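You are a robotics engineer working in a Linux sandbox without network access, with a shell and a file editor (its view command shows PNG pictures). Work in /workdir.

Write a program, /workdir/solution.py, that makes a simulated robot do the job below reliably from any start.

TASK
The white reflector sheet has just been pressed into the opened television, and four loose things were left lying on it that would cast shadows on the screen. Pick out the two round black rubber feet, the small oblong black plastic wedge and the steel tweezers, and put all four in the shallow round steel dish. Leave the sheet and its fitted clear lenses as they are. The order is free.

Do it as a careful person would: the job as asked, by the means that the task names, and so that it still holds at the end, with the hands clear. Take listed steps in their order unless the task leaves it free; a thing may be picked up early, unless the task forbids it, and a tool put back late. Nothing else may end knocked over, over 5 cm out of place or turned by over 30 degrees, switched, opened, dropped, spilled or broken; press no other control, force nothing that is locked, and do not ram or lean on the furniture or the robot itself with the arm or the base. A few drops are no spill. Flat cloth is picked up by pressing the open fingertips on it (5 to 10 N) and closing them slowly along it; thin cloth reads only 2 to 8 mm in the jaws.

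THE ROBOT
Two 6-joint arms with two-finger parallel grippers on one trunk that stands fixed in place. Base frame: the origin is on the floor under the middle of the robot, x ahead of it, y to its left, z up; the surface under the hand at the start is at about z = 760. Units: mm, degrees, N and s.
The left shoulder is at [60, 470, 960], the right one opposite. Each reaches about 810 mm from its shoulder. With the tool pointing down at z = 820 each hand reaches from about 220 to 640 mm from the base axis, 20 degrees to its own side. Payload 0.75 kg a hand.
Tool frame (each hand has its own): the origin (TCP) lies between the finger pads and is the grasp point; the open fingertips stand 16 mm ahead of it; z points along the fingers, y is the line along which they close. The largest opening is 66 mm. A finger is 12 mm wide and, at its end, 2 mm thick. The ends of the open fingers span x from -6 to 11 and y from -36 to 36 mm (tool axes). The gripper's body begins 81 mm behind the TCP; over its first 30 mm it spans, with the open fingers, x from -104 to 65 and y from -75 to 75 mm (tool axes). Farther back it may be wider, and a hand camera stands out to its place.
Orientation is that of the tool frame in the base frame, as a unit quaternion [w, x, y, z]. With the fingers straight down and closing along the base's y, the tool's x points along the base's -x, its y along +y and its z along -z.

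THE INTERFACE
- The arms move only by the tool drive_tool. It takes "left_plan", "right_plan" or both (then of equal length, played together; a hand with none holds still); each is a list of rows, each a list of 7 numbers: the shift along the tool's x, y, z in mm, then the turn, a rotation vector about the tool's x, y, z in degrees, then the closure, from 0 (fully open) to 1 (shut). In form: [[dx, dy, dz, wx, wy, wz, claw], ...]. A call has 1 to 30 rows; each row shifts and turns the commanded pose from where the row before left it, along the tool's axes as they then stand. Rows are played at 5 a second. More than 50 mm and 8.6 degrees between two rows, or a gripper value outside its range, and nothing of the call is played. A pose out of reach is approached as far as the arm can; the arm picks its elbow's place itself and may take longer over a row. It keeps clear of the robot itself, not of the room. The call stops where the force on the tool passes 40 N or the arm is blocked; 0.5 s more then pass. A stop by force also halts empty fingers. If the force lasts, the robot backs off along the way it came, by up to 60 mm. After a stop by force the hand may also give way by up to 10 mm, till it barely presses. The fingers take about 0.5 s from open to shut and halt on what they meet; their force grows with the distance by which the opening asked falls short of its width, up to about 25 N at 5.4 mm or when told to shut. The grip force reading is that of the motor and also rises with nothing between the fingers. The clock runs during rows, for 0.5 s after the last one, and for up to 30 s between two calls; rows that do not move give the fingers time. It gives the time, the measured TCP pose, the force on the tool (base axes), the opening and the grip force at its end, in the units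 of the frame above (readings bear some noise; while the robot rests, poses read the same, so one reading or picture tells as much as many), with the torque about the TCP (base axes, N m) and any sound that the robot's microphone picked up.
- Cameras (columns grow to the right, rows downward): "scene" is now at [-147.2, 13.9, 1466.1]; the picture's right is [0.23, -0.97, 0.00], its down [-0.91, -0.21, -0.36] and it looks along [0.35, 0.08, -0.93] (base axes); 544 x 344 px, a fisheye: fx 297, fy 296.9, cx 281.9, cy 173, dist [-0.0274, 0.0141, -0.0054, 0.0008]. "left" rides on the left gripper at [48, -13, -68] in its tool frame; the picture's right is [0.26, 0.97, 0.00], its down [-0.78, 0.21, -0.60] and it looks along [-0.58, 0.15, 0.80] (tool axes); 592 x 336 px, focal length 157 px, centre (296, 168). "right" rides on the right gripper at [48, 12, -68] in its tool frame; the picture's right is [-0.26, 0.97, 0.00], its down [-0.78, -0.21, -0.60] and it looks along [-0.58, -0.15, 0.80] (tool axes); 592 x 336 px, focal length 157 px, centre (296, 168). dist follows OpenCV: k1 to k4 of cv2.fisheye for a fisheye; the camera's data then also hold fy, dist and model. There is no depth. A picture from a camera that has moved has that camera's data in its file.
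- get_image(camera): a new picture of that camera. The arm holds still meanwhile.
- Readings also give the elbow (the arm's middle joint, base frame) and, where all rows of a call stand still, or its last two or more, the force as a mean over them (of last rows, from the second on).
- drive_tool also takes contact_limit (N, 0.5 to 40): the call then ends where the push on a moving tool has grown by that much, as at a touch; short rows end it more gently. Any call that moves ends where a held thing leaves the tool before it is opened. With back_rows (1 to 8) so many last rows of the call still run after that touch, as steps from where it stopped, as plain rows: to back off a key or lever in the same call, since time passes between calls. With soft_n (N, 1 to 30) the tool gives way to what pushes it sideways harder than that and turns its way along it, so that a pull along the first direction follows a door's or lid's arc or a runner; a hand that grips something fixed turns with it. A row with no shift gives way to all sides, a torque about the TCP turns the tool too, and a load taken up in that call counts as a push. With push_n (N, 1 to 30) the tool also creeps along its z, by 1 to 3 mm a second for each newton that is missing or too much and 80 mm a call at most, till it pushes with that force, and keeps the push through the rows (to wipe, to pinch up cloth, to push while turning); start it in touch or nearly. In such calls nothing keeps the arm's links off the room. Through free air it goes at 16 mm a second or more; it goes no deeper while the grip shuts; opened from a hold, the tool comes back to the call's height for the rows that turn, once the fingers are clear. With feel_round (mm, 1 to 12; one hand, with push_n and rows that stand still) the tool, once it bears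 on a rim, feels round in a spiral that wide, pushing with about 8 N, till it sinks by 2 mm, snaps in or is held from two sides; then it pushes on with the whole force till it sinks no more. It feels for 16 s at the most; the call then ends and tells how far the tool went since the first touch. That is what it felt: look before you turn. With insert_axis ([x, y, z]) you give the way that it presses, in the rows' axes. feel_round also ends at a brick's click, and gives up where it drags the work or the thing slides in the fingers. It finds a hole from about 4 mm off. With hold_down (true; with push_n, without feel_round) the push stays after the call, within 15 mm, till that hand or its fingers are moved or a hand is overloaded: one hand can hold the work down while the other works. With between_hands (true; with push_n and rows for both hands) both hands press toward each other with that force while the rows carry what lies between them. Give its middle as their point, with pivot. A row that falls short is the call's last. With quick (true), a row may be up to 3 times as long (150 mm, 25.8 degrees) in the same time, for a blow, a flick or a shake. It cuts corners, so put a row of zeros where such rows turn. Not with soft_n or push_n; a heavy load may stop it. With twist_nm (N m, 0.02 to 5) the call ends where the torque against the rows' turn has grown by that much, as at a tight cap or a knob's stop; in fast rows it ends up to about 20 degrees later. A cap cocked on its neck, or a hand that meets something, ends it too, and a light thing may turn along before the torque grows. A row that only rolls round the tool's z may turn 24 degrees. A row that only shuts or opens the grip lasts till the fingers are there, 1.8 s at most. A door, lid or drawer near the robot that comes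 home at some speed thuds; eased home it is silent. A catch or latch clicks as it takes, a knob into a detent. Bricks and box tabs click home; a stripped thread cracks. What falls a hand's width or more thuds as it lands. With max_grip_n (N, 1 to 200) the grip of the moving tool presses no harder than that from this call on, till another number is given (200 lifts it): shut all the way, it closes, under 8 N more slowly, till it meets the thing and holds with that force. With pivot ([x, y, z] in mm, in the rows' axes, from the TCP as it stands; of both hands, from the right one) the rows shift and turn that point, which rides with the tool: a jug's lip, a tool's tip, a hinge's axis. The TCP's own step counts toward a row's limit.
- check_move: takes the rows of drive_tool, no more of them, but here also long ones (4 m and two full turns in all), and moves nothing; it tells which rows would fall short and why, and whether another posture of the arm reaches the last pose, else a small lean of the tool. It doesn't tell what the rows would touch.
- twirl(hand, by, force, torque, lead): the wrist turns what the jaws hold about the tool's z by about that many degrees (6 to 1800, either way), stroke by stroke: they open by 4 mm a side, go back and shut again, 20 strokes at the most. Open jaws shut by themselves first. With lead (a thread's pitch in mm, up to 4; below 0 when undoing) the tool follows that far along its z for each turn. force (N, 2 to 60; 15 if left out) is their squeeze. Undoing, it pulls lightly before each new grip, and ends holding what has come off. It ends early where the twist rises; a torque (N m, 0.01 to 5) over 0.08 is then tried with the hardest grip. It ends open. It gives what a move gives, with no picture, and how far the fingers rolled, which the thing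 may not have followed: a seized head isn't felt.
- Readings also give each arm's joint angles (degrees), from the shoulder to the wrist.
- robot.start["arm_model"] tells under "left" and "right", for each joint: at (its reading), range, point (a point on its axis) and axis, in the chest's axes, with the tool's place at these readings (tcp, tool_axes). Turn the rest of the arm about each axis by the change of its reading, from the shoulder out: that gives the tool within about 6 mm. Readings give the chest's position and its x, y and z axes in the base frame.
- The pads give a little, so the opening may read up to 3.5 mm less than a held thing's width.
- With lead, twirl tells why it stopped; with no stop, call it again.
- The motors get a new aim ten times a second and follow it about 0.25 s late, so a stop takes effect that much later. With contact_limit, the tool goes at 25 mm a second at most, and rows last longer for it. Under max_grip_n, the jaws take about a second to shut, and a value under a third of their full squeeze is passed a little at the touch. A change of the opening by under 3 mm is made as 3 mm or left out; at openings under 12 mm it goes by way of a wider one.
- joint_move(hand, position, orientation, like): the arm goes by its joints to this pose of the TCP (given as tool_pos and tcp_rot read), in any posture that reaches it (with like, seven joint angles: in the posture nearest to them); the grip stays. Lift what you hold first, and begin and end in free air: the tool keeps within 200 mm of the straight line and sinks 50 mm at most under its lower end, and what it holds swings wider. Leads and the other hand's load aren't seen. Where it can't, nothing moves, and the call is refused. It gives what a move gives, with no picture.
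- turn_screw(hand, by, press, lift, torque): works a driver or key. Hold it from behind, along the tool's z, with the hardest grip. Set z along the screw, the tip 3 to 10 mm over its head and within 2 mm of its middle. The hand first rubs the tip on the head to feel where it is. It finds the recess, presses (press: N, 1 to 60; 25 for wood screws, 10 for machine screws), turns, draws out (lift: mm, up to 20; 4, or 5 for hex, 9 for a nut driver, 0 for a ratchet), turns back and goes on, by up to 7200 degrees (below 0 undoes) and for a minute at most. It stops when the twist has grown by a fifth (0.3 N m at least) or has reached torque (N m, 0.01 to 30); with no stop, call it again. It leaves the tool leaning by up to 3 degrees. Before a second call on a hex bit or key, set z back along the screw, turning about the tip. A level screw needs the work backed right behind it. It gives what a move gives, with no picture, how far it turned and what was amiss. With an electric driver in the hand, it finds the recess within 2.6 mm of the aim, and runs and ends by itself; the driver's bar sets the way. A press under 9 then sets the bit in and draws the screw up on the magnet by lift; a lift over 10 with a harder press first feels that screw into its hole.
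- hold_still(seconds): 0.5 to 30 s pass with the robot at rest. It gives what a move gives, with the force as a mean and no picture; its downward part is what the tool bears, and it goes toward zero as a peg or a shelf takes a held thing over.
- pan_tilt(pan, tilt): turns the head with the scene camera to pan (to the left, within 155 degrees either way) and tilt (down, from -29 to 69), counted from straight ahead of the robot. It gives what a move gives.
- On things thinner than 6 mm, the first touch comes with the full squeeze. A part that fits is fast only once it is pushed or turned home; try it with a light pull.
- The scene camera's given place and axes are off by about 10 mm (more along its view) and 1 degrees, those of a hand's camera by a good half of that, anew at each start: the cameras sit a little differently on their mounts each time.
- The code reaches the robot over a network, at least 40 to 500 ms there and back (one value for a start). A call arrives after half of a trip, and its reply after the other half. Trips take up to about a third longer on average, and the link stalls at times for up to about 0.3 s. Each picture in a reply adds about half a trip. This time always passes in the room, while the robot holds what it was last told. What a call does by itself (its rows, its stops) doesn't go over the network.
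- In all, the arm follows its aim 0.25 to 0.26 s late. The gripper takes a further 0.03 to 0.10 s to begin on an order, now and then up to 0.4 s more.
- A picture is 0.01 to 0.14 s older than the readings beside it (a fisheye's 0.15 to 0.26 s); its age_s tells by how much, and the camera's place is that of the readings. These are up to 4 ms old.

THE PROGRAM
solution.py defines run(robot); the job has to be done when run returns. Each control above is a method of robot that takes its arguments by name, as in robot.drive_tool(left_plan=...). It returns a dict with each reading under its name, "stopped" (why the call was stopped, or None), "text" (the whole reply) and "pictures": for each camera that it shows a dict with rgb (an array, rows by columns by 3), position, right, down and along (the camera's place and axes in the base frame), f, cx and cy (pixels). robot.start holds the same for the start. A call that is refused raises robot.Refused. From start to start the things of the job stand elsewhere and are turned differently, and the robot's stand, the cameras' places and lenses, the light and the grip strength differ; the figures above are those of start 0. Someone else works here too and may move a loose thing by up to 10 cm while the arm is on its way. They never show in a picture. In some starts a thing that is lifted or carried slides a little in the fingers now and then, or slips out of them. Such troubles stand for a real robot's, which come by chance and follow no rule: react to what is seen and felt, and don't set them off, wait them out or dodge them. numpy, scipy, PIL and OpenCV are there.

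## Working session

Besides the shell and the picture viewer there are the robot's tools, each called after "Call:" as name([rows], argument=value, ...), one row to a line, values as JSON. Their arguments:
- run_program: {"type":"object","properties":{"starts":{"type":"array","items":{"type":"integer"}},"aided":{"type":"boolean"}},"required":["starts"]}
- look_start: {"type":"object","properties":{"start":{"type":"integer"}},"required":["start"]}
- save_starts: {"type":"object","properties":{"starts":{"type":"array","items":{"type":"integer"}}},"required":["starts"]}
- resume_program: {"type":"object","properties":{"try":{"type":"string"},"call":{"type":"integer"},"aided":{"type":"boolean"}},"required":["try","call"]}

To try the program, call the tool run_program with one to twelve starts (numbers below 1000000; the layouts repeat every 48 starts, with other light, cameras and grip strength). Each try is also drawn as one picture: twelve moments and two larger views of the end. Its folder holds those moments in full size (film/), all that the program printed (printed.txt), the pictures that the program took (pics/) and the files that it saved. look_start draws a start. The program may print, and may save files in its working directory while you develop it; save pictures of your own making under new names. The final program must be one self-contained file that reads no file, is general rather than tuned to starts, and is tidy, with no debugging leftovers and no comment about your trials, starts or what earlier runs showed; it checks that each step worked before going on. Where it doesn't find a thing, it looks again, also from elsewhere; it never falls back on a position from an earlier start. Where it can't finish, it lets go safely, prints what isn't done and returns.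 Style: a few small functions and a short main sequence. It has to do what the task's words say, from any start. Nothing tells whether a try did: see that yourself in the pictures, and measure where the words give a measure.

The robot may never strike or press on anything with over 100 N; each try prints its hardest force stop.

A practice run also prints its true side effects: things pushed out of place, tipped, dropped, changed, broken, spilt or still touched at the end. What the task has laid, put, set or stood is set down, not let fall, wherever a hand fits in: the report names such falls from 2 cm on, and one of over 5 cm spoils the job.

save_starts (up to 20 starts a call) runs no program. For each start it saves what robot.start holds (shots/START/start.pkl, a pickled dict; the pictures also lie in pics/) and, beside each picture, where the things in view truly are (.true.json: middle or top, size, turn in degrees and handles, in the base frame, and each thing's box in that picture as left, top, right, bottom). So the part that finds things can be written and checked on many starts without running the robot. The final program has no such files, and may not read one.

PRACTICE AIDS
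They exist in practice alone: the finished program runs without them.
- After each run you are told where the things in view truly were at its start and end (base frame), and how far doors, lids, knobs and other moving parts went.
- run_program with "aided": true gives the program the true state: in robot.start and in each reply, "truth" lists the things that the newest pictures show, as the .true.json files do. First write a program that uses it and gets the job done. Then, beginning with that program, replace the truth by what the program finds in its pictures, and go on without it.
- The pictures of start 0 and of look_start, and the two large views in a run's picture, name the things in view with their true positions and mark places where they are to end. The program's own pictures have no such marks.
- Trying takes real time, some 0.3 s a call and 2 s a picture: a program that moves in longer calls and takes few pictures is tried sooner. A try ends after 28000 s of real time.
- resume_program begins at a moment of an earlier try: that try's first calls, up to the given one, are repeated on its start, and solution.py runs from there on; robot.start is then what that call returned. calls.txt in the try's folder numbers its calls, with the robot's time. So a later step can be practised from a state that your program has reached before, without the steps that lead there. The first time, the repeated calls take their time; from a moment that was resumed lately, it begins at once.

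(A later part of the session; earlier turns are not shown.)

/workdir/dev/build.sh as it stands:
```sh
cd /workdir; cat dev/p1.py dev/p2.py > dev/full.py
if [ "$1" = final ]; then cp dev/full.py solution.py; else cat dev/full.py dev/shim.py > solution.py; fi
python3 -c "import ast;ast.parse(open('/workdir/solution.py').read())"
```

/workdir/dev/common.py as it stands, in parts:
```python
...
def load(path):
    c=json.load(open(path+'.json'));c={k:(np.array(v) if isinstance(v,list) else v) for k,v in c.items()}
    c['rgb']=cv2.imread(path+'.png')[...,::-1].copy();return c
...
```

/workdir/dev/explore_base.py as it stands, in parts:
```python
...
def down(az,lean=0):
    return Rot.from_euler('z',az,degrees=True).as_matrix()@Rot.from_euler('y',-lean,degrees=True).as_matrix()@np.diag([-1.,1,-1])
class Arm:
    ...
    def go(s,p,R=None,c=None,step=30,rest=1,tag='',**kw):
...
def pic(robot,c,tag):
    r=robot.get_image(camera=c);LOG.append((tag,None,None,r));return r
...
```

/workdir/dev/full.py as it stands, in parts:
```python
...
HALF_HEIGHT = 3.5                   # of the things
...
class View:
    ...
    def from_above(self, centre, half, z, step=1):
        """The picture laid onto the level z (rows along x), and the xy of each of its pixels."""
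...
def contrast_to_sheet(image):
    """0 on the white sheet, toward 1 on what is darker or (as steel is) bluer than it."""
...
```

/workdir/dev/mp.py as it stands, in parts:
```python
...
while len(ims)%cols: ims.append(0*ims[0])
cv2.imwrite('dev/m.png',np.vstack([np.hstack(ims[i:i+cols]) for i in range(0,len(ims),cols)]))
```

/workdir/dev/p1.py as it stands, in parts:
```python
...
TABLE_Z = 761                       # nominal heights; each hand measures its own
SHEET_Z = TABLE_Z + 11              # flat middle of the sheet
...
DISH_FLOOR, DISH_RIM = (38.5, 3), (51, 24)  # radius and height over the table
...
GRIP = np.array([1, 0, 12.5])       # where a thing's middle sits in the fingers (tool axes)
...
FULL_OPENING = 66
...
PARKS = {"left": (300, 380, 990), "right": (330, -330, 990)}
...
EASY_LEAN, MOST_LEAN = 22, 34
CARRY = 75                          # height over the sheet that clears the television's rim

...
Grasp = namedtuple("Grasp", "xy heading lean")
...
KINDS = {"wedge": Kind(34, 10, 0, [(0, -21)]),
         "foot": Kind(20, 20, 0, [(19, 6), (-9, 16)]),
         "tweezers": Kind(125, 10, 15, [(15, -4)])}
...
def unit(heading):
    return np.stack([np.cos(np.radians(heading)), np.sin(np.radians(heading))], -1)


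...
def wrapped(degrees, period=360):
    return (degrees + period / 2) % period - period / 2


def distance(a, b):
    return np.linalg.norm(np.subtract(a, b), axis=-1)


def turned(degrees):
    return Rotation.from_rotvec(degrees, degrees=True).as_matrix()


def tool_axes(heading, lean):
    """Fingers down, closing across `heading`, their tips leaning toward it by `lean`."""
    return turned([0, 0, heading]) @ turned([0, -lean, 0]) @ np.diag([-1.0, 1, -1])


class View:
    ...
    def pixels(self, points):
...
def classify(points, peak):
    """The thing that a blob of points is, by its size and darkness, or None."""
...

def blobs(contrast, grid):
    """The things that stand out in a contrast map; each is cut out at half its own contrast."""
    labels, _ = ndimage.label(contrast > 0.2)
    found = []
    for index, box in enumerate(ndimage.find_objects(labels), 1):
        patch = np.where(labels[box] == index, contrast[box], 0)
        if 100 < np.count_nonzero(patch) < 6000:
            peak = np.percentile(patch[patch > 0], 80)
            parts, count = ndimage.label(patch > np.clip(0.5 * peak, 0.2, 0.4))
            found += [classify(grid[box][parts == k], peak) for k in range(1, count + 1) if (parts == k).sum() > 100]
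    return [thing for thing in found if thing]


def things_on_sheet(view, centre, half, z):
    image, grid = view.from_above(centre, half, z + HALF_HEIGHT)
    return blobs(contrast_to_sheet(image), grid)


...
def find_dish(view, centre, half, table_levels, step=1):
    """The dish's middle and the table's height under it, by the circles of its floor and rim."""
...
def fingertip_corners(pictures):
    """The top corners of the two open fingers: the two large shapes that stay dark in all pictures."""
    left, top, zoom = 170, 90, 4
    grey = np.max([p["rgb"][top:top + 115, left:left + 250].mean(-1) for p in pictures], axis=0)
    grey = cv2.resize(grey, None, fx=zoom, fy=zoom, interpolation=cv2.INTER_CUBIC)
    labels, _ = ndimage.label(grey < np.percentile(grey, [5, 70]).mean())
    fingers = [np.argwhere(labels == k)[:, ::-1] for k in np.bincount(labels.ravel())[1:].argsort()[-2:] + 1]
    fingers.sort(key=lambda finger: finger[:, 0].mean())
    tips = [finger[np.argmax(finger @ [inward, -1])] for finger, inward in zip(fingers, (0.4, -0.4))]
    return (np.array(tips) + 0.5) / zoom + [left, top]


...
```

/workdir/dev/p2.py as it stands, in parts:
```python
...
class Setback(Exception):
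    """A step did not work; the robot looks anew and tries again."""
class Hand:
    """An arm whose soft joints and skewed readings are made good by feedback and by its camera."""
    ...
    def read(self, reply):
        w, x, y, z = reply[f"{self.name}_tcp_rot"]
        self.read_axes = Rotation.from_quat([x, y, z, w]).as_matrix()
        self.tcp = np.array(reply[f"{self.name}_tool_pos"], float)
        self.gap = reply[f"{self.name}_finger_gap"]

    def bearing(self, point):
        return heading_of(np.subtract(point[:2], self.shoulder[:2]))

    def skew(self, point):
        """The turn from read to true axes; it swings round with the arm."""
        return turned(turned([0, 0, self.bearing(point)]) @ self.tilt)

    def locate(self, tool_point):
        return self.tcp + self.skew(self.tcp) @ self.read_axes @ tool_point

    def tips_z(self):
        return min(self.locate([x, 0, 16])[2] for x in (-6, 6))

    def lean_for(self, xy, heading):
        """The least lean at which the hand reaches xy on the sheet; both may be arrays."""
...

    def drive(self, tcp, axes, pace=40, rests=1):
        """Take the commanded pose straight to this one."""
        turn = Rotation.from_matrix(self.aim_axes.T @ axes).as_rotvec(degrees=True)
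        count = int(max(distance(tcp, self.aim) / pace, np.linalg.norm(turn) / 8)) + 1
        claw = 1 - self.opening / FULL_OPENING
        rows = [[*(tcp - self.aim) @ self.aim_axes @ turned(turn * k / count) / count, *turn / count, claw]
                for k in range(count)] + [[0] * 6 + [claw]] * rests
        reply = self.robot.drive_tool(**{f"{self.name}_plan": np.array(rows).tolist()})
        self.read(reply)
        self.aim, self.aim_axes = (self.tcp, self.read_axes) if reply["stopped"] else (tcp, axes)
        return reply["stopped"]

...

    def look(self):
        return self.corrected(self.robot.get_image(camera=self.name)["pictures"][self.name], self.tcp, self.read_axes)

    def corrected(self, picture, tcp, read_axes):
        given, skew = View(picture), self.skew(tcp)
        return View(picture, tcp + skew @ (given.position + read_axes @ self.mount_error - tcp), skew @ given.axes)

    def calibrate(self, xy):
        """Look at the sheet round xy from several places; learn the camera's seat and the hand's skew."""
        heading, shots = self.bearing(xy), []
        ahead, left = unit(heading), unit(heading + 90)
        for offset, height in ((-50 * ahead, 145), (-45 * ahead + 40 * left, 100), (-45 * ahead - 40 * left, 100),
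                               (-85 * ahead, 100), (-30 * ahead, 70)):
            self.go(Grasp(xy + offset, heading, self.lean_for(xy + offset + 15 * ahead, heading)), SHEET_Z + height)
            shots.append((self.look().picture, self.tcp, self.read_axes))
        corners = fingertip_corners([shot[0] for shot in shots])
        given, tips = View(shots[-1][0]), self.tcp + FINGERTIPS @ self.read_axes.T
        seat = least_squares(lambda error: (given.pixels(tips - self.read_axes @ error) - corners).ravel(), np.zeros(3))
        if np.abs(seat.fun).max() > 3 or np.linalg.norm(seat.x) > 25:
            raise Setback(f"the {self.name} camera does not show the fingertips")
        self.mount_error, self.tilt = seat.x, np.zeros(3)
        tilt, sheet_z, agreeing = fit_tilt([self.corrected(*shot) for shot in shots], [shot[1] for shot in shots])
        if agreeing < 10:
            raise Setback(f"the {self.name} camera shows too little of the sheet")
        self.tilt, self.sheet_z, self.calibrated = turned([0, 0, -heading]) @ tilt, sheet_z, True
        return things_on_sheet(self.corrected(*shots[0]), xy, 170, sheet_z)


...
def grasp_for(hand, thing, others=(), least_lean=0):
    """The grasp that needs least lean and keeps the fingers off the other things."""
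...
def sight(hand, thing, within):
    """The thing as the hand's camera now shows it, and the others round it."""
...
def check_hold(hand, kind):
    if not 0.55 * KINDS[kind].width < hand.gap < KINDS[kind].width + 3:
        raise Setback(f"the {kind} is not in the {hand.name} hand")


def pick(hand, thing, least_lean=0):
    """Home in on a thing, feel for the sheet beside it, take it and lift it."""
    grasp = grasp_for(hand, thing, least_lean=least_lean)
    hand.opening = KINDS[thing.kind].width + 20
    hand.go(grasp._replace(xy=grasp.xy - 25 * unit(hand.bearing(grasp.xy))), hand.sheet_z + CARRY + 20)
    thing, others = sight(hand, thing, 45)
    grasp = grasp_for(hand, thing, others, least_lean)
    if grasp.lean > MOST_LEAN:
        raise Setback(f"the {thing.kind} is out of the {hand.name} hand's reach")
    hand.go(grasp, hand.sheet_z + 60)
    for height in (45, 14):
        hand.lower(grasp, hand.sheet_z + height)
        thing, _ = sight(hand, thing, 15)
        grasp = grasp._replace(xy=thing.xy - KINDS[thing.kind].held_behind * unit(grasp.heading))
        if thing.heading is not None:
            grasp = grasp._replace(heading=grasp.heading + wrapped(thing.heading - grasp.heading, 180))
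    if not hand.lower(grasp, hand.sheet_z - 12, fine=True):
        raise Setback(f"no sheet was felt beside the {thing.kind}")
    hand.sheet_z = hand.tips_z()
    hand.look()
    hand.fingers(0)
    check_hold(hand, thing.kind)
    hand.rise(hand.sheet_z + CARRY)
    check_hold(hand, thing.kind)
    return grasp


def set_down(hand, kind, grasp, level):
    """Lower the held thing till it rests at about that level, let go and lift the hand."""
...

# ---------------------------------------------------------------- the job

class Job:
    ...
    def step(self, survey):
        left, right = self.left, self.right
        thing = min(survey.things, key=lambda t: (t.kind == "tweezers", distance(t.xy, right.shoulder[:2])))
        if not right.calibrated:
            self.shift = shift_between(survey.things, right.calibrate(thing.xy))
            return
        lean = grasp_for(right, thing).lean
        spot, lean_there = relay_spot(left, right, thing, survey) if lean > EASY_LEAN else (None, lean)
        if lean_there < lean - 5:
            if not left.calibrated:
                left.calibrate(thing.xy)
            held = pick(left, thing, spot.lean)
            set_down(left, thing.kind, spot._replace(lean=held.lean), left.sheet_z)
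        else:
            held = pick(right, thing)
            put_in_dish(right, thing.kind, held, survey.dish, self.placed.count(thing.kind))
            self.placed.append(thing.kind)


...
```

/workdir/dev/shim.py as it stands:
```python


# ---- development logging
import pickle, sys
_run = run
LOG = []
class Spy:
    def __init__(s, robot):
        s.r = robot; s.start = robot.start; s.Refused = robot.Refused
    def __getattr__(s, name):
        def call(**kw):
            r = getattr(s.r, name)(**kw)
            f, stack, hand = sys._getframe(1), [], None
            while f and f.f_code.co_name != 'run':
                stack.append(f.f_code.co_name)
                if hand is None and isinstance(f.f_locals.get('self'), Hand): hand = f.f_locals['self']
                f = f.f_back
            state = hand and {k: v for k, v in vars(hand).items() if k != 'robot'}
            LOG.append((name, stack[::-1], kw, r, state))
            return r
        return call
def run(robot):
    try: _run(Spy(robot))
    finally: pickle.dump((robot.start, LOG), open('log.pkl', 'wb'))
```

View /workdir/dev/m1.png

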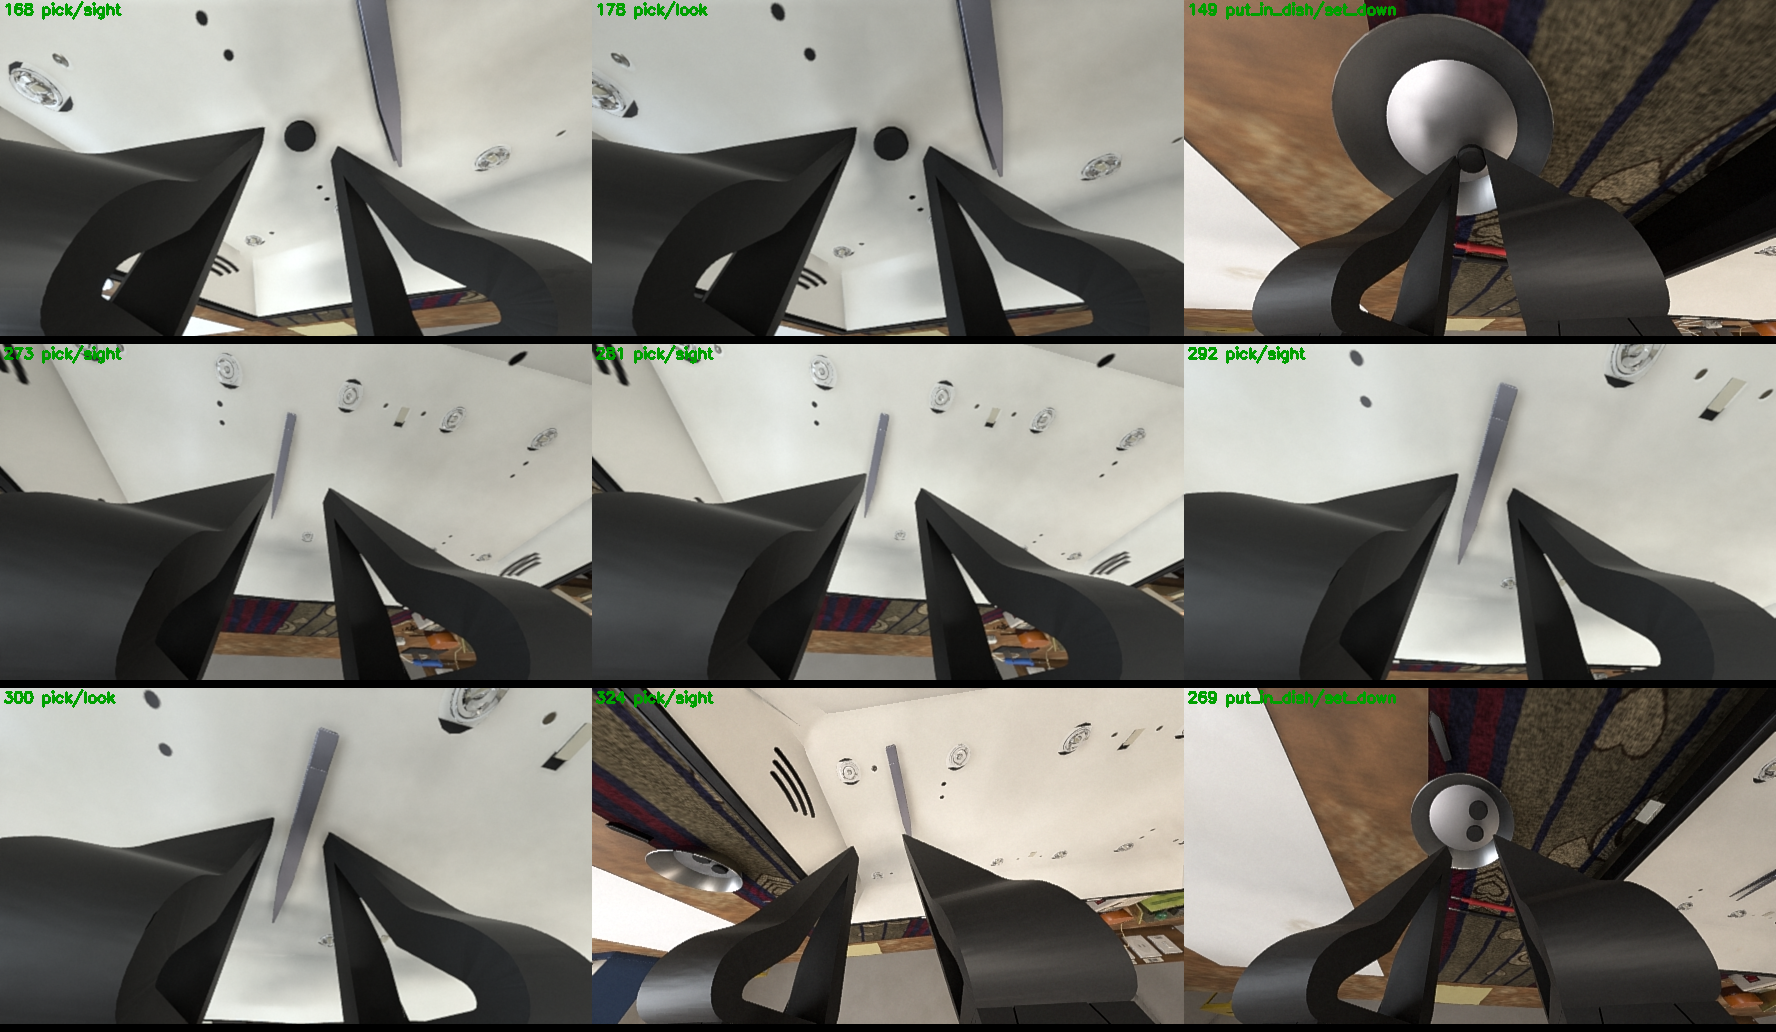

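```bash
cd /workdir; cat > dev/t.py <<'E'
import sys,pickle,numpy as np
np.set_printoptions(precision=1,suppress=True,linewidth=250)
for run in ('005_start0','005_start14'):
    st,L=pickle.load(open(f'runs/{run}/log.pkl','rb'));seq=[]
    for i,(name,stack,kw,r,s) in enumerate(L):
        if name=='drive_tool' and 'lower' in stack:
            h=s['name'];p=np.array(r[h+'_tool_pos']);F=np.array(r[h+'_force']);M=np.array(r[h+'_ft_torque'])*1000
            d=p-s['shoulder'];u=np.array([d[1],-d[0],0])/np.hypot(*d[:2])
            seq.append((p[2],(np.cross(d,F)+M)@u/np.hypot(*d[:2]),F[2]))
        elif name=='drive_tool' and seq:
            a=np.array(seq).T[:,-13:];print(i,h,stack[1]);print('  z',a[0]);print('  S',a[1]);seq=[]
E
python3 dev/t.py | head -70
cat dev/explore_base.py > solution.py; cat >> solution.py <<'E'

SH={'left':np.array([60,470.]),'right':np.array([60,-470.])}
def azim(h,p):
    d=np.array(p[:2])-SH[h];return np.degrees(np.arctan2(d[1],d[0])),np.hypot(*d)
def main(robot):
    L,R=Arm(robot,'left'),Arm(robot,'right')
    L.go([300,380,1000],down(-30),tag='park');R.go([330,-330,1000],down(20),tag='park')
    for A,spot,lean,pn in ((R,[400,-10],0,2),(R,[410,45],18,2),(L,[440,220],0,2),(L,[490,25],18,4)):
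        h=A.h;az,d=azim(h,spot);print(h,az,d,lean)
        A.v=0;A.go([*spot,900],down(az,lean),c=.5);A.go([*spot,830]);A.v=1
        A.go([*spot,797],tag='near')
        for k in range(2):
            r=A.go(A.p,tag='push',rest=6,push_n=pn,insert_axis=[float(x) for x in A.R.T@[0,0,-1]]);print(r['text'][:200].replace('\n',' | '))
        A.go(A.p,tag='still',rest=2)
        A.go(A.p,tag='close',c=.8,rest=2)
        r=pic(robot,h,'x');print([t['centre'] for t in r['truth'] if 'foot' in t['name']])
        A.go(A.p+[0,0,100],tag='up')
        A.v=0;A.go([330,380 if h=='left' else -330,1000],down(0),tag='park')
E
```

```text
36 right pick
  z [841.7 834.5 831.9 814.2 807.2 803.7 799.2 792.6 790.7 788.1 788.  787.7 791.7]
  S [ 2.9 -0.5  2.3  2.1  5.2  5.8  5.5 -4.5 -1.1 -2.   0.1 14.7 -5.1]
65 left park
  z [845.2 835.5 832.6 817.6 809.6 805.  800.3]
  S [5.2 4.7 5.6 6.  5.7 3.3 3.3]
87 left pick
  z [842.2 839.7 836.1 833.  816.6 804.9 802.6 800.1 796.4 795.3 795.2 800.4]
  S [-3.1  2.1  2.   5.3  4.7 -2.2  3.1  4.3  1.4 -1.9  5.9 -4.9]
105 left set_down
  z [837.5 826.2 819.1 818.7 817.2 812.2 807.4 804.3 801.4 799.5 799.  798.9 803.5]
  S [ 2.9  4.8  4.3 -0.3  3.6 -0.3 -4.7 -4.4 -4.4 -3.   4.3 16.8 -5.5]
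132 right pick
  z [834.4 820.  810.8 802.8 800.9 799.6 796.3 793.8 789.  787.1 786.9 786.5 791. ]
  S [ 5.1  5.9  6.2 -2.1 -2.6  2.6  4.8  2.6 -0.4  1.6  6.1  7.6 -4.5]
150 right put_in_dish
  z [846.5 821.2 805.  798.1 794.7 791.3 789.9 787.1 786.9 786.6 789.4]
  S [ 6.2  5.8  5.   1.9  2.3  2.5  5.4  6.4  7.7 10.5 -3. ]
179 left pick
  z [824.9 819.5 815.5 811.9 807.7 805.7 802.5 800.1 796.9 794.8 794.3 794.6 799.8]
  S [ 4.2  5.4  4.9  5.5  0.5  6.5  3.8  4.4  6.4  6.1  6.   8.5 -3.5]
206 left pick
  z [839.7 826.  819.3 815.2 810.8 807.7 804.5 801.2 799.  795.8 794.8 795.1 798.8]
  S [ 5.6  6.7  6.2  6.2  6.3  6.   5.7  6.   5.7  5.5  2.2  4.2 -5.2]
221 left set_down
  z [854.4 826.9 818.7 812.4 805.6 801.1 799.  798.8 798.5 802.6]
  S [ 5.2  4.5  6.2  4.9  0.3 -5.6 -2.9  2.7  8.8 -2.1]
247 right pick
  z [839.9 835.6 818.9 807.7 802.7 801.4 797.1 795.4 791.2 787.4 786.3 786.8 788.3]
  S [ 5.7  5.5  5.1  0.2 -0.   6.9  4.4  2.6  0.7 -2.3 -2.2  2.4 -0. ]
266 right put_in_dish
  z [843.5 818.2 800.4 796.8 792.2 791.1 787.7 785.  783.5 782.8 782.2 785.6]
  S [ 6.1  4.8  2.1  1.4  0.5  5.6  4.8  5.9  5.7  8.1  5.6 -1.6]
301 left pick
  z [846.2 841.4 826.  816.7 813.1 809.8 805.7 801.8 799.8 794.2 794.1 794.  796.4]
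  S [ 6.7  5.4  5.5  5.5  5.1  5.1  3.5  4.2  4.5 -1.5  4.8  7.7 -4.1]
317 left set_down
  z [851.7 827.2 815.  809.1 805.6 800.6 798.8 798.  796.7 796.6 801.5]
  S [ 5.2  5.   5.2  5.5  5.1  1.1  5.6  6.   5.4 12.  -4. ]
43 left pick
  z [843.  838.7 834.1 820.  810.9 806.4 803.5 800.3 799.7 799.7 803. ]
  S [ 2.7  5.7  5.8  4.2  6.   3.6  6.1  4.3  0.   8.4 -3.9]
62 left set_down
  z [829.2 819.5 815.5 812.  805.4 801.8 801.2 799.4 796.2 794.1 793.7 793.2 797.7]
  S [ 2.5  3.2  5.1  4.2 -2.7 -1.3  3.   5.9  5.6  7.5  1.3  3.2 -4.3]
88 right pick
  z [839.8 836.  820.4 810.2 808.  803.7 798.2 793.6 790.7 789.8 789.8 789.4 792.9]
  S [-0.5  5.4  5.8  0.3  6.1  5.5 -1.  -4.2 -4.1  1.   6.2 12.7 -5.9]
105 right put_in_dish
  z [845.8 822.3 806.6 800.  796.  793.3 789.8 788.9 788.8 789.9]
  S [ 5.2  5.3  5.1  3.9  5.2  4.5  4.4  7.3  9.5 -2.8]
134 left pick
  z [828.1 819.7 815.9 812.8 809.8 806.4 802.5 801.  798.2 794.9 794.8 794.5 798.4]
  S [ 5.2  2.4  2.7  5.3  3.1  4.1  1.7  5.8  5.  11.1 11.8 11.2 -3.9]
150 left set_down
  z [851.7 827.2 815.2 811.1 802.  801.7 800.6 798.2 797.3 797.  799.7]
  S [ 5.5  4.9  5.7  4.7 -5.   4.6  4.9  6.5 12.5  8.5 -4.8]
176 right pick
  z [842.3 836.5 822.9 809.6 806.6 804.3 802.9 797.2 796.9 794.  793.7 793.2 796.2]
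  S [ 4.8  4.8  5.5 -0.8  2.6  1.4  5.3  3.2  4.4 -0.6  5.6  7.4 -3.8]
193 right put_in_dish
  z [848.7 823.9 806.8 800.6 796.7 793.6 791.  789.7 789.2 790.1]
  S [ 5.3  4.5  1.9  0.7  1.9  1.7  3.1  3.2  7.2 -3.3]
221 left pick
  z [837.  825.8 817.8 814.  808.  803.2 803.  800.1 797.9 794.8 794.4 794.3 797.3]
  S [-2.9  5.5  5.4  5.5 -0.3  0.6  3.6  3.8  5.9  5.  10.8 15.  -2.1]
236 left set_down
  z [850.  824.2 813.2 809.3 805.4 802.7 798.8 797.5 797.5 800.8]
  S [ 4.4  6.2  5.   5.2  4.9  3.6  2.  -0.8  6.  -4.7]
264 right pick
```

Call:
run_program(starts=[0], aided=true)

```text
start 0: the program ran to its end; ended at 76 s after 42 calls; force stops 0; side effects: none; picture: runs/006_start0/film.png
truly, at the start (base frame, mm): black plastic wedge middle [441.0, 0.0, 777.0], turned -83.0 degrees; steel screw dish middle [464.0, -274.0, 774.0], turned 51.0 degrees; rubber foot middle [449.0, 49.0, 776.0], turned -91.0 degrees; rubber foot middle [450.0, 90.0, 775.0], turned -89.0 degrees; steel tweezers middle [439.0, 142.0, 773.0], turned -4.0 degrees; sprung leg of the steel tweezers middle [438.0, 142.0, 776.0], turned to 3.4 degrees (shut 0.0, open 4.0); white reflector sheet middle [451.0, 249.0, 782.0], its own corners [[251.0, 598.0, 809.0], [251.0, -98.0, 809.0], [652.0, -98.0, 808.0], [652.0, 598.0, 808.0]], 100% lying open; opened television middle [450.0, 248.0, 788.0], turned -90.0 degrees; red probe of the LED tester middle [600.0, -223.0, 766.0], turned -98.0 degrees; black probe of the LED tester middle [630.0, -223.0, 766.0], turned -98.0 degrees; heart pattern blanket middle [635.0, 143.0, 761.0], its own corners [[260.0, 633.0, 761.0], [260.0, -315.0, 761.0], [1010.0, -315.0, 761.0], [1010.0, 482.0, 761.0]], 100% lying open
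truly, at the end (base frame, mm): black plastic wedge middle [442.0, 3.0, 777.0], turned -83.0 degrees; steel screw dish middle [464.0, -274.0, 774.0], turned 51.0 degrees; rubber foot middle [450.0, 51.0, 777.0], turned -90.0 degrees; rubber foot middle [450.0, 92.0, 775.0], turned -88.0 degrees; steel tweezers middle [439.0, 144.0, 773.0], turned -5.0 degrees; white reflector sheet middle [451.0, 251.0, 783.0], its own corners [[251.0, 600.0, 808.0], [252.0, -96.0, 809.0], [652.0, -96.0, 809.0], [652.0, 600.0, 808.0]], 100% lying open; opened television middle [450.0, 249.0, 788.0], turned -90.0 degrees; sprung leg of the steel tweezers middle [439.0, 144.0, 777.0], turned to 3.4 degrees (shut 0.0, open 4.0); black lead of the multimeter middle [399.0, 638.0, 746.0]; red lead of the multimeter middle [439.0, 639.0, 758.0]; red probe of the LED tester middle [600.0, -223.0, 766.0], turned -98.0 degrees; black probe of the LED tester middle [630.0, -223.0, 766.0], turned -98.0 degrees; red lead of the LED tester middle [631.0, 244.0, 764.0]; black stand foot of the television middle [714.0, 379.0, 768.0], turned -164.0 degrees; heart pattern blanket middle [635.0, 143.0, 761.0], its own corners [[260.0, 633.0, 761.0], [260.0, -315.0, 761.0], [1010.0, -315.0, 761.0], [1010.0, 482.0, 761.0]], 100% lying open
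truly, parts that move: sprung leg of the steel tweezers turns from 0 (shut) to 4 (open) degrees: 3.4 at the start, 3.4 to 3.4 on the way, 3.4 at the end
2.9  -5.6 -44.1] rot [-2.2  1.2 -0.1] F [0.2, -0.5, -8.8] gap 11.5 0.1 None []
left -33.340707346477004 454.86261662176634 0
near t 46.0 cmd [440. 220. 797.] err [ 2.  -2.4  8. ] rot [-0.7 -0.4 -0. ] F [2.9, -1.5, 5.6] gap 33.0 0.1 None []
push t 48.1 cmd [440. 220. 797.] err [ 1.6 -2.4 -0.8] rot [-0.7 -0.4  0.1] F [2.5, -1.3, 5.0] gap 33.0 0.1 None []
time: 48.1 | left_tool_pos: [441.6, 217.6, 796.2] | left_tcp_rot: [0.005, 0.286, 0.958, -0.005] | left_force: [2.5, -1.3, 5.0] | left_mean force: [2.63, -1.15, 5.57] | left_ft_torque: [0.15, 0.32, -0.04] | left_f
push t 50.1 cmd [440. 220. 797.] err [ 2.2 -2.7 -5.9] rot [-0.7 -0.4  0.1] F [0.2, 1.4, 9.2] gap 32.8 0.2 None []
time: 50.1 | left_tool_pos: [442.2, 217.3, 791.1] | left_tcp_rot: [0.005, 0.286, 0.958, -0.005] | left_force: [0.2, 1.4, 9.2] | left_mean force: [0.59, 0.11, 6.78] | left_ft_torque: [0.14, 0.44, -0.03] | left_fin
still t 51.5 cmd [440. 220. 797.] err [ 2.3 -2.7 -5.8] rot [-0.7 -0.5 -0. ] F [1.1, -0.2, 10.7] gap 32.8 0.1 None []
close t 53.0 cmd [440. 220. 797.] err [ 1.6 -3.3 -7.1] rot [-0.8 -0.6 -0. ] F [4.0, -2.7, 9.0] gap 12.7 0.1 None []
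[[451.0, 50.0, 776.0], [451.0, 90.0, 775.0]]
up t 54.8 cmd [440. 220. 897.] err [ -4.2   2.3 -30.5] rot [0.9 1.7 0.1] F [-0.1, -0.3, -9.2] gap 12.7 0.1 None []
left -45.98211716322419 618.8093405888441 18
near t 63.5 cmd [490.  25. 797.] err [ 2.2 -2.5 -1.5] rot [-0.8 -0.5 -0. ] F [0.1, -1.3, 8.2] gap 32.6 0.2 None []
push t 65.5 cmd [490.  25. 797.] err [ 2.4 -2.6 -1.8] rot [-0.9 -0.6  0. ] F [-2.1, 2.1, 10.5] gap 32.5 0.1 None []
time: 65.5 | left_tool_pos: [492.4, 22.4, 795.2] | left_tcp_rot: [0.152, 0.385, 0.908, -0.066] | left_force: [-2.1, 2.1, 10.5] | left_mean force: [-1.01, 0.74, 9.19] | left_ft_torque: [0.22, 0.4, -0.05] | left_fi
push t 67.5 cmd [490.  25. 797.] err [ 2.4 -3.  -2.2] rot [-1.  -0.7 -0. ] F [4.0, -4.1, 9.6] gap 32.5 0.0 None []
time: 67.5 | left_tool_pos: [492.4, 22.0, 794.8] | left_tcp_rot: [0.153, 0.385, 0.908, -0.067] | left_force: [4.0, -4.1, 9.6] | left_mean force: [4.18, -4.69, 9.7] | left_ft_torque: [0.24, 0.39, -0.06] | left_fin
still t 68.8 cmd [490.  25. 797.] err [ 2.4 -3.  -2.3] rot [-1.  -0.7 -0. ] F [4.2, -4.1, 9.7] gap 32.5 0.2 None []
close t 70.2 cmd [490.  25. 797.] err [ 0.7 -4.5 -2.6] rot [-1.1 -0.6 -0.2] F [-7.1, 3.0, 8.3] gap 13.7 0.8 None []
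[[452.0, 50.0, 776.0], [452.0, 91.0, 775.0]]
up t 72.0 cmd [490.  25. 897.] err [ -4.3   5.2 -39.7] rot [ 1.6  2.  -0.1] F [-0.6, -0.7, -8.7] gap 13.4 0.1 None []
```

```bash
cd /workdir; grep -v '^time' runs/006_start0/printed.txt | cut -c1-150 | head -18; python3 - <<'E'
import pickle
L=pickle.load(open('runs/006_start0/log.pkl','rb'))
r=[x for x in L if x[0]=='push'][1][3];print(r['text'][:1500]);print([k for k in r])
E
```

```text
right 53.53076560994813 572.0139858430036 0
near t 10.3 cmd [400. -10. 797.] err [2.5 1.  7.6] rot [ 0.2 -0.7 -0.1] F [3.1, 4.0, 5.2] gap 33.0 0.1 None []
push t 12.3 cmd [400. -10. 797.] err [ 2.1  0.7 -6.8] rot [ 0.  -0.5 -0.1] F [-3.1, -4.5, 3.9] gap 33.0 0.2 None []
push t 14.4 cmd [400. -10. 797.] err [  2.8   1.9 -11. ] rot [ 0.3 -0.8 -0.1] F [6.0, 6.8, 8.8] gap 33.0 0.0 None []
still t 15.6 cmd [400. -10. 797.] err [  3.    2.1 -10.5] rot [ 0.4 -0.8 -0.1] F [-5.9, -8.5, 7.9] gap 33.0 0.0 None []
close t 17.2 cmd [400. -10. 797.] err [  0.7   4.  -11. ] rot [ 0.7 -0.6  0.1] F [4.9, 8.5, 8.1] gap 11.6 1.3 None []
[[452.0, 49.0, 776.0], [452.0, 90.0, 775.0]]
up t 19.0 cmd [400. -10. 897.] err [ -3.1  -2.  -43. ] rot [-2.3  1.2  0.2] F [-0.3, -0.2, -8.7] gap 14.0 0.1 None []
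right 55.799515869731465 622.6756780218736 18
near t 28.6 cmd [410.  45. 797.] err [ 3.3  0.9 -9.6] rot [ 0.1 -0.5 -0.2] F [-2.2, -3.1, 8.1] gap 33.0 0.1 None []
push t 30.6 cmd [410.  45. 797.] err [ 3.2  1.1 -9.6] rot [ 0.2 -0.4 -0.2] F [2.4, 3.2, 8.5] gap 33.0 0.0 None []
push t 32.6 cmd [410.  45. 797.] err [ 3.2  1.1 -9.6] rot [ 0.2 -0.4 -0.2] F [2.7, 4.2, 7.9] gap 33.0 0.0 None []
still t 33.9 cmd [410.  45. 797.] err [ 3.2  1.1 -9.6] rot [ 0.2 -0.5 -0. ] F [2.4, 3.3, 8.5] gap 33.0 0.1 None []
close t 35.5 cmd [410.  45. 797.] err [ -0.5   4.6 -10.1] rot [ 0.8 -0.4  0.2] F [0.7, 4.3, 7.4] gap 12.7 2.8 None []
[[452.0, 50.0, 776.0], [452.0, 90.0, 775.0], [714.0, 379.0, 768.0]]
up t 37.3 cmd [410.  45. 897.] err [ -2.9  -5.6 -44.1] rot [-2.2  1.2 -0.1] F [0.2, -0.5, -8.8] gap 11.5 0.1 None []
left -33.340707346477004 454.86261662176634 0
near t 46.0 cmd [440. 220. 797.] err [ 2.  -2.4  8. ] rot [-0.7 -0.4 -0. ] F [2.9, -1.5, 5.6] gap 33.0 0.1 None []
time: 14.4
left_tool_pos: [299.0, 379.1, 998.9]
left_tcp_rot: [-0.003, 0.259, 0.966, -0.005]
left_force: [6.4, -2.7, -0.3]
left_mean force: [6.79, -2.99, -0.9]
left_ft_torque: [0.01, -0.14, 0.05]
left_finger_gap: 65.9
left_finger_force: 0.1
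left_joint angles: [20.4, -18.0, 0.0, 120.5, 0.6, 77.8, -9.8]
left_elbow: [25.9, 483.1, 1263.9]
right_tool_pos: [402.8, -8.1, 786.0]
right_tcp_rot: [0.007, -0.449, 0.893, -0.001]
right_force: [6.0, 6.8, 8.8]
right_mean force: [-0.64, -1.57, 6.64]
right_ft_torque: [-0.28, 0.37, -0.03]
right_finger_gap: 33.0
right_finger_force: 0.0
right_joint angles: [53.5, 57.5, 0.0, 48.9, -0.4, 72.9, 0.2]
right_elbow: [228.9, -241.0, 1071.1]
right joints allow a turn about the tool's z of: [170.0, -170.0]
chest position: [-0.1, 0.1, 960.0]
chest axes: [[1.0, 0.0, 0.0001], [0.0, 1.0, 0.0], [-0.0001, 0.0, 1.0]]
head pan, tilt: [13.0, 68.8]
['stopped', 'text', 'time', 'left_tool_pos', 'left_tcp_rot', 'left_force', 'left_mean force', 'left_ft_torque', 'left_finger_gap', 'left_finger_force', 'left_joint angles', 'left_elbow', 'right_tool_pos', 'right_tcp_rot', 'right_force', 'right_mean force', 'right_ft_torque', 'right_finger_gap', 'right_finger_force', 'right_joint angles', 'right_elbow', "right joints allow a turn about the tool's z of", 'chest position', 'chest axes', 'head pan, tilt', 'truth', 'pictures']
```

```bash
cd /workdir; python3 - <<'E'
s=open('dev/p1.py').read()
a=s.index('def blobs');b=s.index('def things_on_sheet')
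s=s[:a]+'''def pieces(mask):
    """The connected parts of a mask, each as the rows and columns of its pixels."""
    labels, _ = ndimage.label(mask)
    return list(ndimage.value_indices(labels, ignore_value=0).values())


def blobs(contrast, grid):
    """The things that stand out in a contrast map; each is cut out at half its own contrast."""
    hidden, cores = np.zeros((2, *contrast.shape), bool)
    for part in pieces(contrast > 0.7):
        hidden[part] = len(part[0]) > 2000
    for part in pieces((contrast > 0.2) & ~ndimage.binary_dilation(hidden, iterations=2)):
        cores[part] = contrast[part] > np.clip(0.5 * np.percentile(contrast[part], 90), 0.2, 0.4)
    found = [classify(grid[part], np.percentile(contrast[part], 70)) for part in pieces(cores) if len(part[0]) > 100]
    return [thing for thing in found if thing]


'''+s[b:]
s=s.replace('''    labels, _ = ndimage.label(grey < np.percentile(grey, [5, 70]).mean())
    fingers = [np.argwhere(labels == k)[:, ::-1] for k in np.bincount(labels.ravel())[1:].argsort()[-2:] + 1]
    fingers.sort(key=lambda finger: finger[:, 0].mean())
''','''    shapes = [np.transpose(part[::-1]) for part in pieces(grey < np.percentile(grey, [5, 70]).mean())]
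    fingers = sorted(sorted(shapes, key=len)[-2:], key=lambda finger: finger[:, 0].mean())
''')
open('dev/p1.py','w').write(s)

s=open('dev/p2.py').read()
a=s.index('    def drive(');b=s.index('    def look(')
s=s[:a]+'''    def drive(self, tcp, axes, pace=40, rests=1, **options):
        """Take the commanded pose straight to this one."""
        turn = Rotation.from_matrix(self.aim_axes.T @ axes).as_rotvec(degrees=True)
        count = int(max(distance(tcp, self.aim) / pace, np.linalg.norm(turn) / 8)) + 1
        claw = 1 - self.opening / FULL_OPENING
        rows = [[*(tcp - self.aim) @ self.aim_axes @ turned(turn * k / count) / count, *turn / count, claw]
                for k in range(count)] + [[0] * 6 + [claw]] * rests
        reply = self.robot.drive_tool(**{f"{self.name}_plan": np.array(rows).tolist()}, **options)
        self.read(reply)
        self.aim, self.aim_axes = (self.tcp, self.read_axes) if reply["stopped"] else (tcp, axes)
        return reply["stopped"]

    def go(self, grasp, z, pace=40):
        """Move the grip through free air to the level z over a grasp."""
        axes = tool_axes(grasp.heading, grasp.lean)
        tcp = np.array([*grasp.xy, z]) - axes @ GRIP
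        stopped = self.drive(tcp, self.skew(tcp).T @ axes, pace)
        if stopped:
            raise Setback(f"the {self.name} arm stopped: {stopped}")

    def lower(self, grasp, level):
        """Step down till the fingertips are at a level or bear on something, steering over the grasp."""
        wanted = self.skew(self.tcp).T @ tool_axes(grasp.heading, grasp.lean)
        while True:
            aside = np.clip(0.8 * (grasp.xy - self.locate(GRIP)[:2]), -12, 12)
            down = np.clip(0.6 * (self.tips_z() - level), 3, 25)
            turn = Rotation.from_matrix(wanted @ self.read_axes.T).as_rotvec(degrees=True)
            stopped = self.drive(self.aim + [*aside, -down], turned(np.clip(turn / 2, -4, 4)) @ self.aim_axes, rests=0)
            if stopped:
                raise Setback(f"the {self.name} arm stopped: {stopped}")
            if self.tips_z() < level + 1 or self.tcp[2] - self.aim[2] > TRAIL + 6:
                return

    def touch(self, lowest):
        """Creep straight down to a light touch and take the load off again. False if none came."""
        while self.tips_z() > lowest:
            before = self.tcp[2]
            self.drive(self.aim, self.aim_axes, rests=5, push_n=2, insert_axis=(-self.aim_axes[2]).tolist())
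            self.aim = np.array([*self.aim[:2], self.tcp[2] - TRAIL - 3])
            if before - self.tcp[2] < 1:
                self.drive(self.aim + [0, 0, 3], self.aim_axes, rests=0)
                return True
        return False

    def rise(self, z):
        """Lift straight up till the fingertips are at the level z; the arm trails its command."""
        for _ in range(4):
            if self.tips_z() < z - 5:
                self.drive(self.aim + [0, 0, z - self.tips_z()], self.aim_axes, pace=20)

    def fingers(self, opening):
        self.opening = opening
        self.drive(self.aim, self.aim_axes, rests=3)

    def park(self):
        self.rise(self.sheet_z + CARRY - 10)
        self.opening = FULL_OPENING
        *xy, z = PARKS[self.name]
        if distance(self.locate(GRIP), PARKS[self.name]) > 40:
            self.go(Grasp(xy, self.bearing(xy), 0), z)

'''+s[b:]
s=s.replace('''((-50 * ahead, 145), (-45 * ahead + 40 * left, 100), (-45 * ahead - 40 * left, 100),
                               (-85 * ahead, 100), (-30 * ahead, 70))''','''((-10 * ahead, 145), (-35 * ahead + 40 * left, 100), (-35 * ahead - 40 * left, 100),
                               (-75 * ahead, 100), (-20 * ahead, 70))''')
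a=s.index('def pick(');b=s.index('# ---------------------------------------------------------------- the job')
s=s[:a]+'''def follow(hand, thing, grasp):
    """The thing and its grasp, corrected by a picture from close by."""
    thing, _ = sight(hand, thing, 15)
    heading = grasp.heading + (0 if thing.heading is None else wrapped(thing.heading - grasp.heading, 180))
    return thing, Grasp(thing.xy - KINDS[thing.kind].held_behind * unit(heading), heading, grasp.lean)


def straddle(hand, thing, grasp):
    """Bring the fingertips onto the sheet on either side of the thing."""
    for _ in range(4):
        hand.lower(grasp, hand.sheet_z + 18)
        thing, grasp = follow(hand, thing, grasp)
        hand.lower(grasp, hand.sheet_z + 11)
        if not hand.touch(hand.sheet_z - 15):
            raise Setback(f"no sheet was felt beside the {thing.kind}")
        hand.sheet_z = hand.tips_z()
        thing, grasp = follow(hand, thing, grasp)
        ahead, aside = unit(grasp.heading + np.array([0, 90])) @ (grasp.xy - hand.locate(GRIP)[:2])
        if abs(ahead) < 0.2 * min(KINDS[thing.kind].length, 50) and abs(aside) < 6:
            return grasp
        hand.rise(hand.sheet_z + 35)
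    raise Setback(f"the fingers did not come round the {thing.kind}")


def pick(hand, thing, least_lean=0):
    """Home in on a thing, take it and lift it. Returns the grasp that it is held by."""
    hand.go(grasp_for(hand, thing, least_lean=least_lean), hand.sheet_z + CARRY + 20)
    thing, others = sight(hand, thing, 45)
    grasp = grasp_for(hand, thing, others, least_lean)
    if grasp.lean > MOST_LEAN:
        raise Setback(f"the {thing.kind} is out of the {hand.name} hand's reach")
    hand.go(grasp, hand.sheet_z + 60)
    thing, grasp = follow(hand, thing, grasp)
    hand.opening = KINDS[thing.kind].width + 22
    grasp = straddle(hand, thing, grasp)
    hand.fingers(0)
    check_hold(hand, thing.kind)
    hand.rise(hand.sheet_z + CARRY)
    check_hold(hand, thing.kind)
    return grasp


def bring_down(hand, kind, grasp, level):
    """Carry the held thing over a place and lower it till it rests at about that level."""
    hand.go(grasp, hand.sheet_z + CARRY, pace=30)
    check_hold(hand, kind)
    hand.lower(grasp, level + 12)
    if not hand.touch(level - 15):
        raise Setback(f"nothing was felt under the {kind}")
    check_hold(hand, kind)


def let_go(hand, kind):
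    hand.fingers(KINDS[kind].width + 8)
    hand.rise(hand.sheet_z + CARRY)
    hand.look()


def sight_dish(hand, near, within):
    """The dish's middle and the level of its floor as the hand's camera now shows them, or None."""
    table_z = hand.sheet_z - SHEET_Z + TABLE_Z
    score, middle, z = find_dish(hand.look(), near, within + 55, table_z + np.arange(-12, 10, 3))
    print("dish", round(score, 2), middle, z - table_z)
    return (middle, z + DISH_FLOOR[1]) if score > 0.4 and distance(middle, near) < within else None


def hover_over_dish(hand, kind, near):
    """Carry the held thing to the dish, looking for it from several places if need be."""
    for offset in (0, 70, -70, 0):
        heading = hand.bearing(near)
        xy = near + offset * unit(heading)
        hand.go(Grasp(xy, heading, min(hand.lean_for(xy, heading), MOST_LEAN)), hand.sheet_z + CARRY + 15, pace=30)
        check_hold(hand, kind)
        dish = sight_dish(hand, near, 140)
        if dish:
            return dish
    raise Setback("the dish is not where it was")


def put_in_dish(hand, kind, held, near, count):
    ahead, left = KINDS[kind].places[min(count, len(KINDS[kind].places) - 1)]
    slope = 16 if kind == "tweezers" else 0
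    for _ in range(3):
        near, floor = hover_over_dish(hand, kind, near)
        heading = hand.bearing(near)
        xy = near + ahead * unit(heading) + left * unit(heading + 90)
        grasp = Grasp(xy, heading, max(held.lean + slope, hand.lean_for(xy, heading)))
        bring_down(hand, kind, grasp, floor + 45 * np.sin(np.radians(slope)))
        if sight_dish(hand, near, 9):
            return let_go(hand, kind)
        hand.rise(hand.sheet_z + CARRY)
    raise Setback(f"the {kind} did not come down in the dish")


'''+s[b:]
s=s.replace('''            set_down(left, thing.kind, spot._replace(lean=held.lean), left.sheet_z)
''','''            bring_down(left, thing.kind, spot._replace(lean=held.lean), left.sheet_z)
            let_go(left, thing.kind)
''')
open('dev/p2.py','w').write(s)
s=open('dev/p1.py').read()
s=s.replace('''CARRY = 75 ''','''TRAIL = 7                           # a sinking hand stays so far over its command
CARRY = 75 ''')
open('dev/p1.py','w').write(s)
E
sh dev/build.sh
cat > dev/t_sight.py <<'E'
# replay all hand-camera sights of some runs with the present perception
import sys,pickle;sys.path.insert(0,'dev');from full import *
np.set_printoptions(precision=1,suppress=True,linewidth=200)
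def view(e):
    h=Hand.__new__(Hand);vars(h).update(e[4]);return h,h.corrected(e[3]['pictures'][h.name],h.tcp,h.read_axes)
if __name__=='__main__':
  for run in sys.argv[1:]:
    st,L=pickle.load(open(f'runs/{run}/log.pkl','rb'));out=[]
    for i,e in enumerate(L):
        if e[0]=='get_image' and 'pick' in e[1]:
            h,v=view(e);g=h.locate(GRIP)[:2];T=things_on_sheet(v,g,130,h.sheet_z)
            T=sorted(T,key=lambda t:distance(t.xy,g));out.append(f'{i}:'+''.join(t.kind[0] for t in T)+('%.0f'%distance(T[0].xy,g) if T else ''))
    print(run,' '.join(out))
E
python3 dev/t_sight.py 005_start0 005_start1 005_start14; python3 -c "import scipy;print(scipy.__version__)"
```

```text
005_start0 18:wff28 23:wffff0 28:wff1 35:wff5 54:fffft27 59:ffff2 64:ff3 70:fff22 76:ffff2 80:ff2 86:ff6 112:fff22 117:ffffw0 121:fffw1 131:fffw2 157:ftf22 163:fff4 168:ff2 178:f2 185:ftf20 191:fff1 196:fff1 205:f2 228:ff23 233:fff0 237:fff1 246:ff2 273:tf38 277:tf40 281:t38 287:tff14 292:tf15 300:t19 324: 328: 332:
005_start1 17:wffff26 23:wffff1 28:wfff0 34:wfff4 60:ff24 66:fwf0 70:fw3 79:fw4 104:ft24 110:f1 114:fw2 123:fw2 140:ftff30 145:fff0 149:f1 158:f2 165:tfff28 170:fff2 175:ff1 183:f1 190:tff25 196:fff1 200:ff1 211:f2 218:tfff26 224:fff1 228:f1 237:f2 244:ftf27 250:fff1 254:f1 264:f2 271:ftff26 276:fff0 281:f1 290:f2 297:tff18 303:fff0 308:f0 317:f0 339:fft21 345:ffft1 350:fft1 358:ff3 365:fft22 370:ffft0 375:fft2 384:ft29 391:ff19 396:fff1 400:ff1 411:ff0
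005_start14 27:wfff38 32:wff2 37:wf3 42:wf10 69:wwf27 74:wff2 79:wff2 87:wf2 112:fftf21 118:ffffw3 122:fff2 133:ff2 157:fwwf30 162:fff1 166:fff1 175:fff4 200:ftf24 206:fftf0 211:f0 220:f0 243:fwff27 249:fff1 254:ff1 263:ffff1 289:tf25 293:tf26 297:f76 301:f76 305:f76 309:f77 313:tf25
1.16.1
```

```bash
cd /workdir; cat > dev/v_sight.py <<'E'
import sys;sys.path.insert(0,'dev');from t_sight import *
ims=[]
for a in sys.argv[1:]:
    run,idx=a.split(':');st,L=pickle.load(open(f'runs/{run}/log.pkl','rb'))
    for i in map(int,idx.split(',')):
        h,v=view(L[i]);g=h.locate(GRIP)[:2];im,grid=v.from_above(g,130,h.sheet_z+HALF_HEIGHT);c=contrast_to_sheet(im)
        o=np.vstack([im[...,::-1],np.dstack([c*255]*3)]).clip(0,255).astype(np.uint8).copy()
        for t in things_on_sheet(v,g,130,h.sheet_z):
            p=(t.xy-grid[0,0])[::-1].astype(int);cv2.putText(o,t.kind[0],tuple(map(int,p)),0,.6,(0,0,255),2)
        cv2.putText(o,str(i),(3,14),0,.5,(0,200,0),2);ims.append(o)
while len(ims)%7: ims.append(0*ims[0])
cv2.imwrite('dev/m.png',np.vstack([np.hstack(ims[i:i+7]) for i in range(0,len(ims),7)]))
E
python3 dev/v_sight.py 005_start0:23,54,59,117,163,287,324 005_start14:42,69,118,157,243,263,297
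```

```text
(no output)
```

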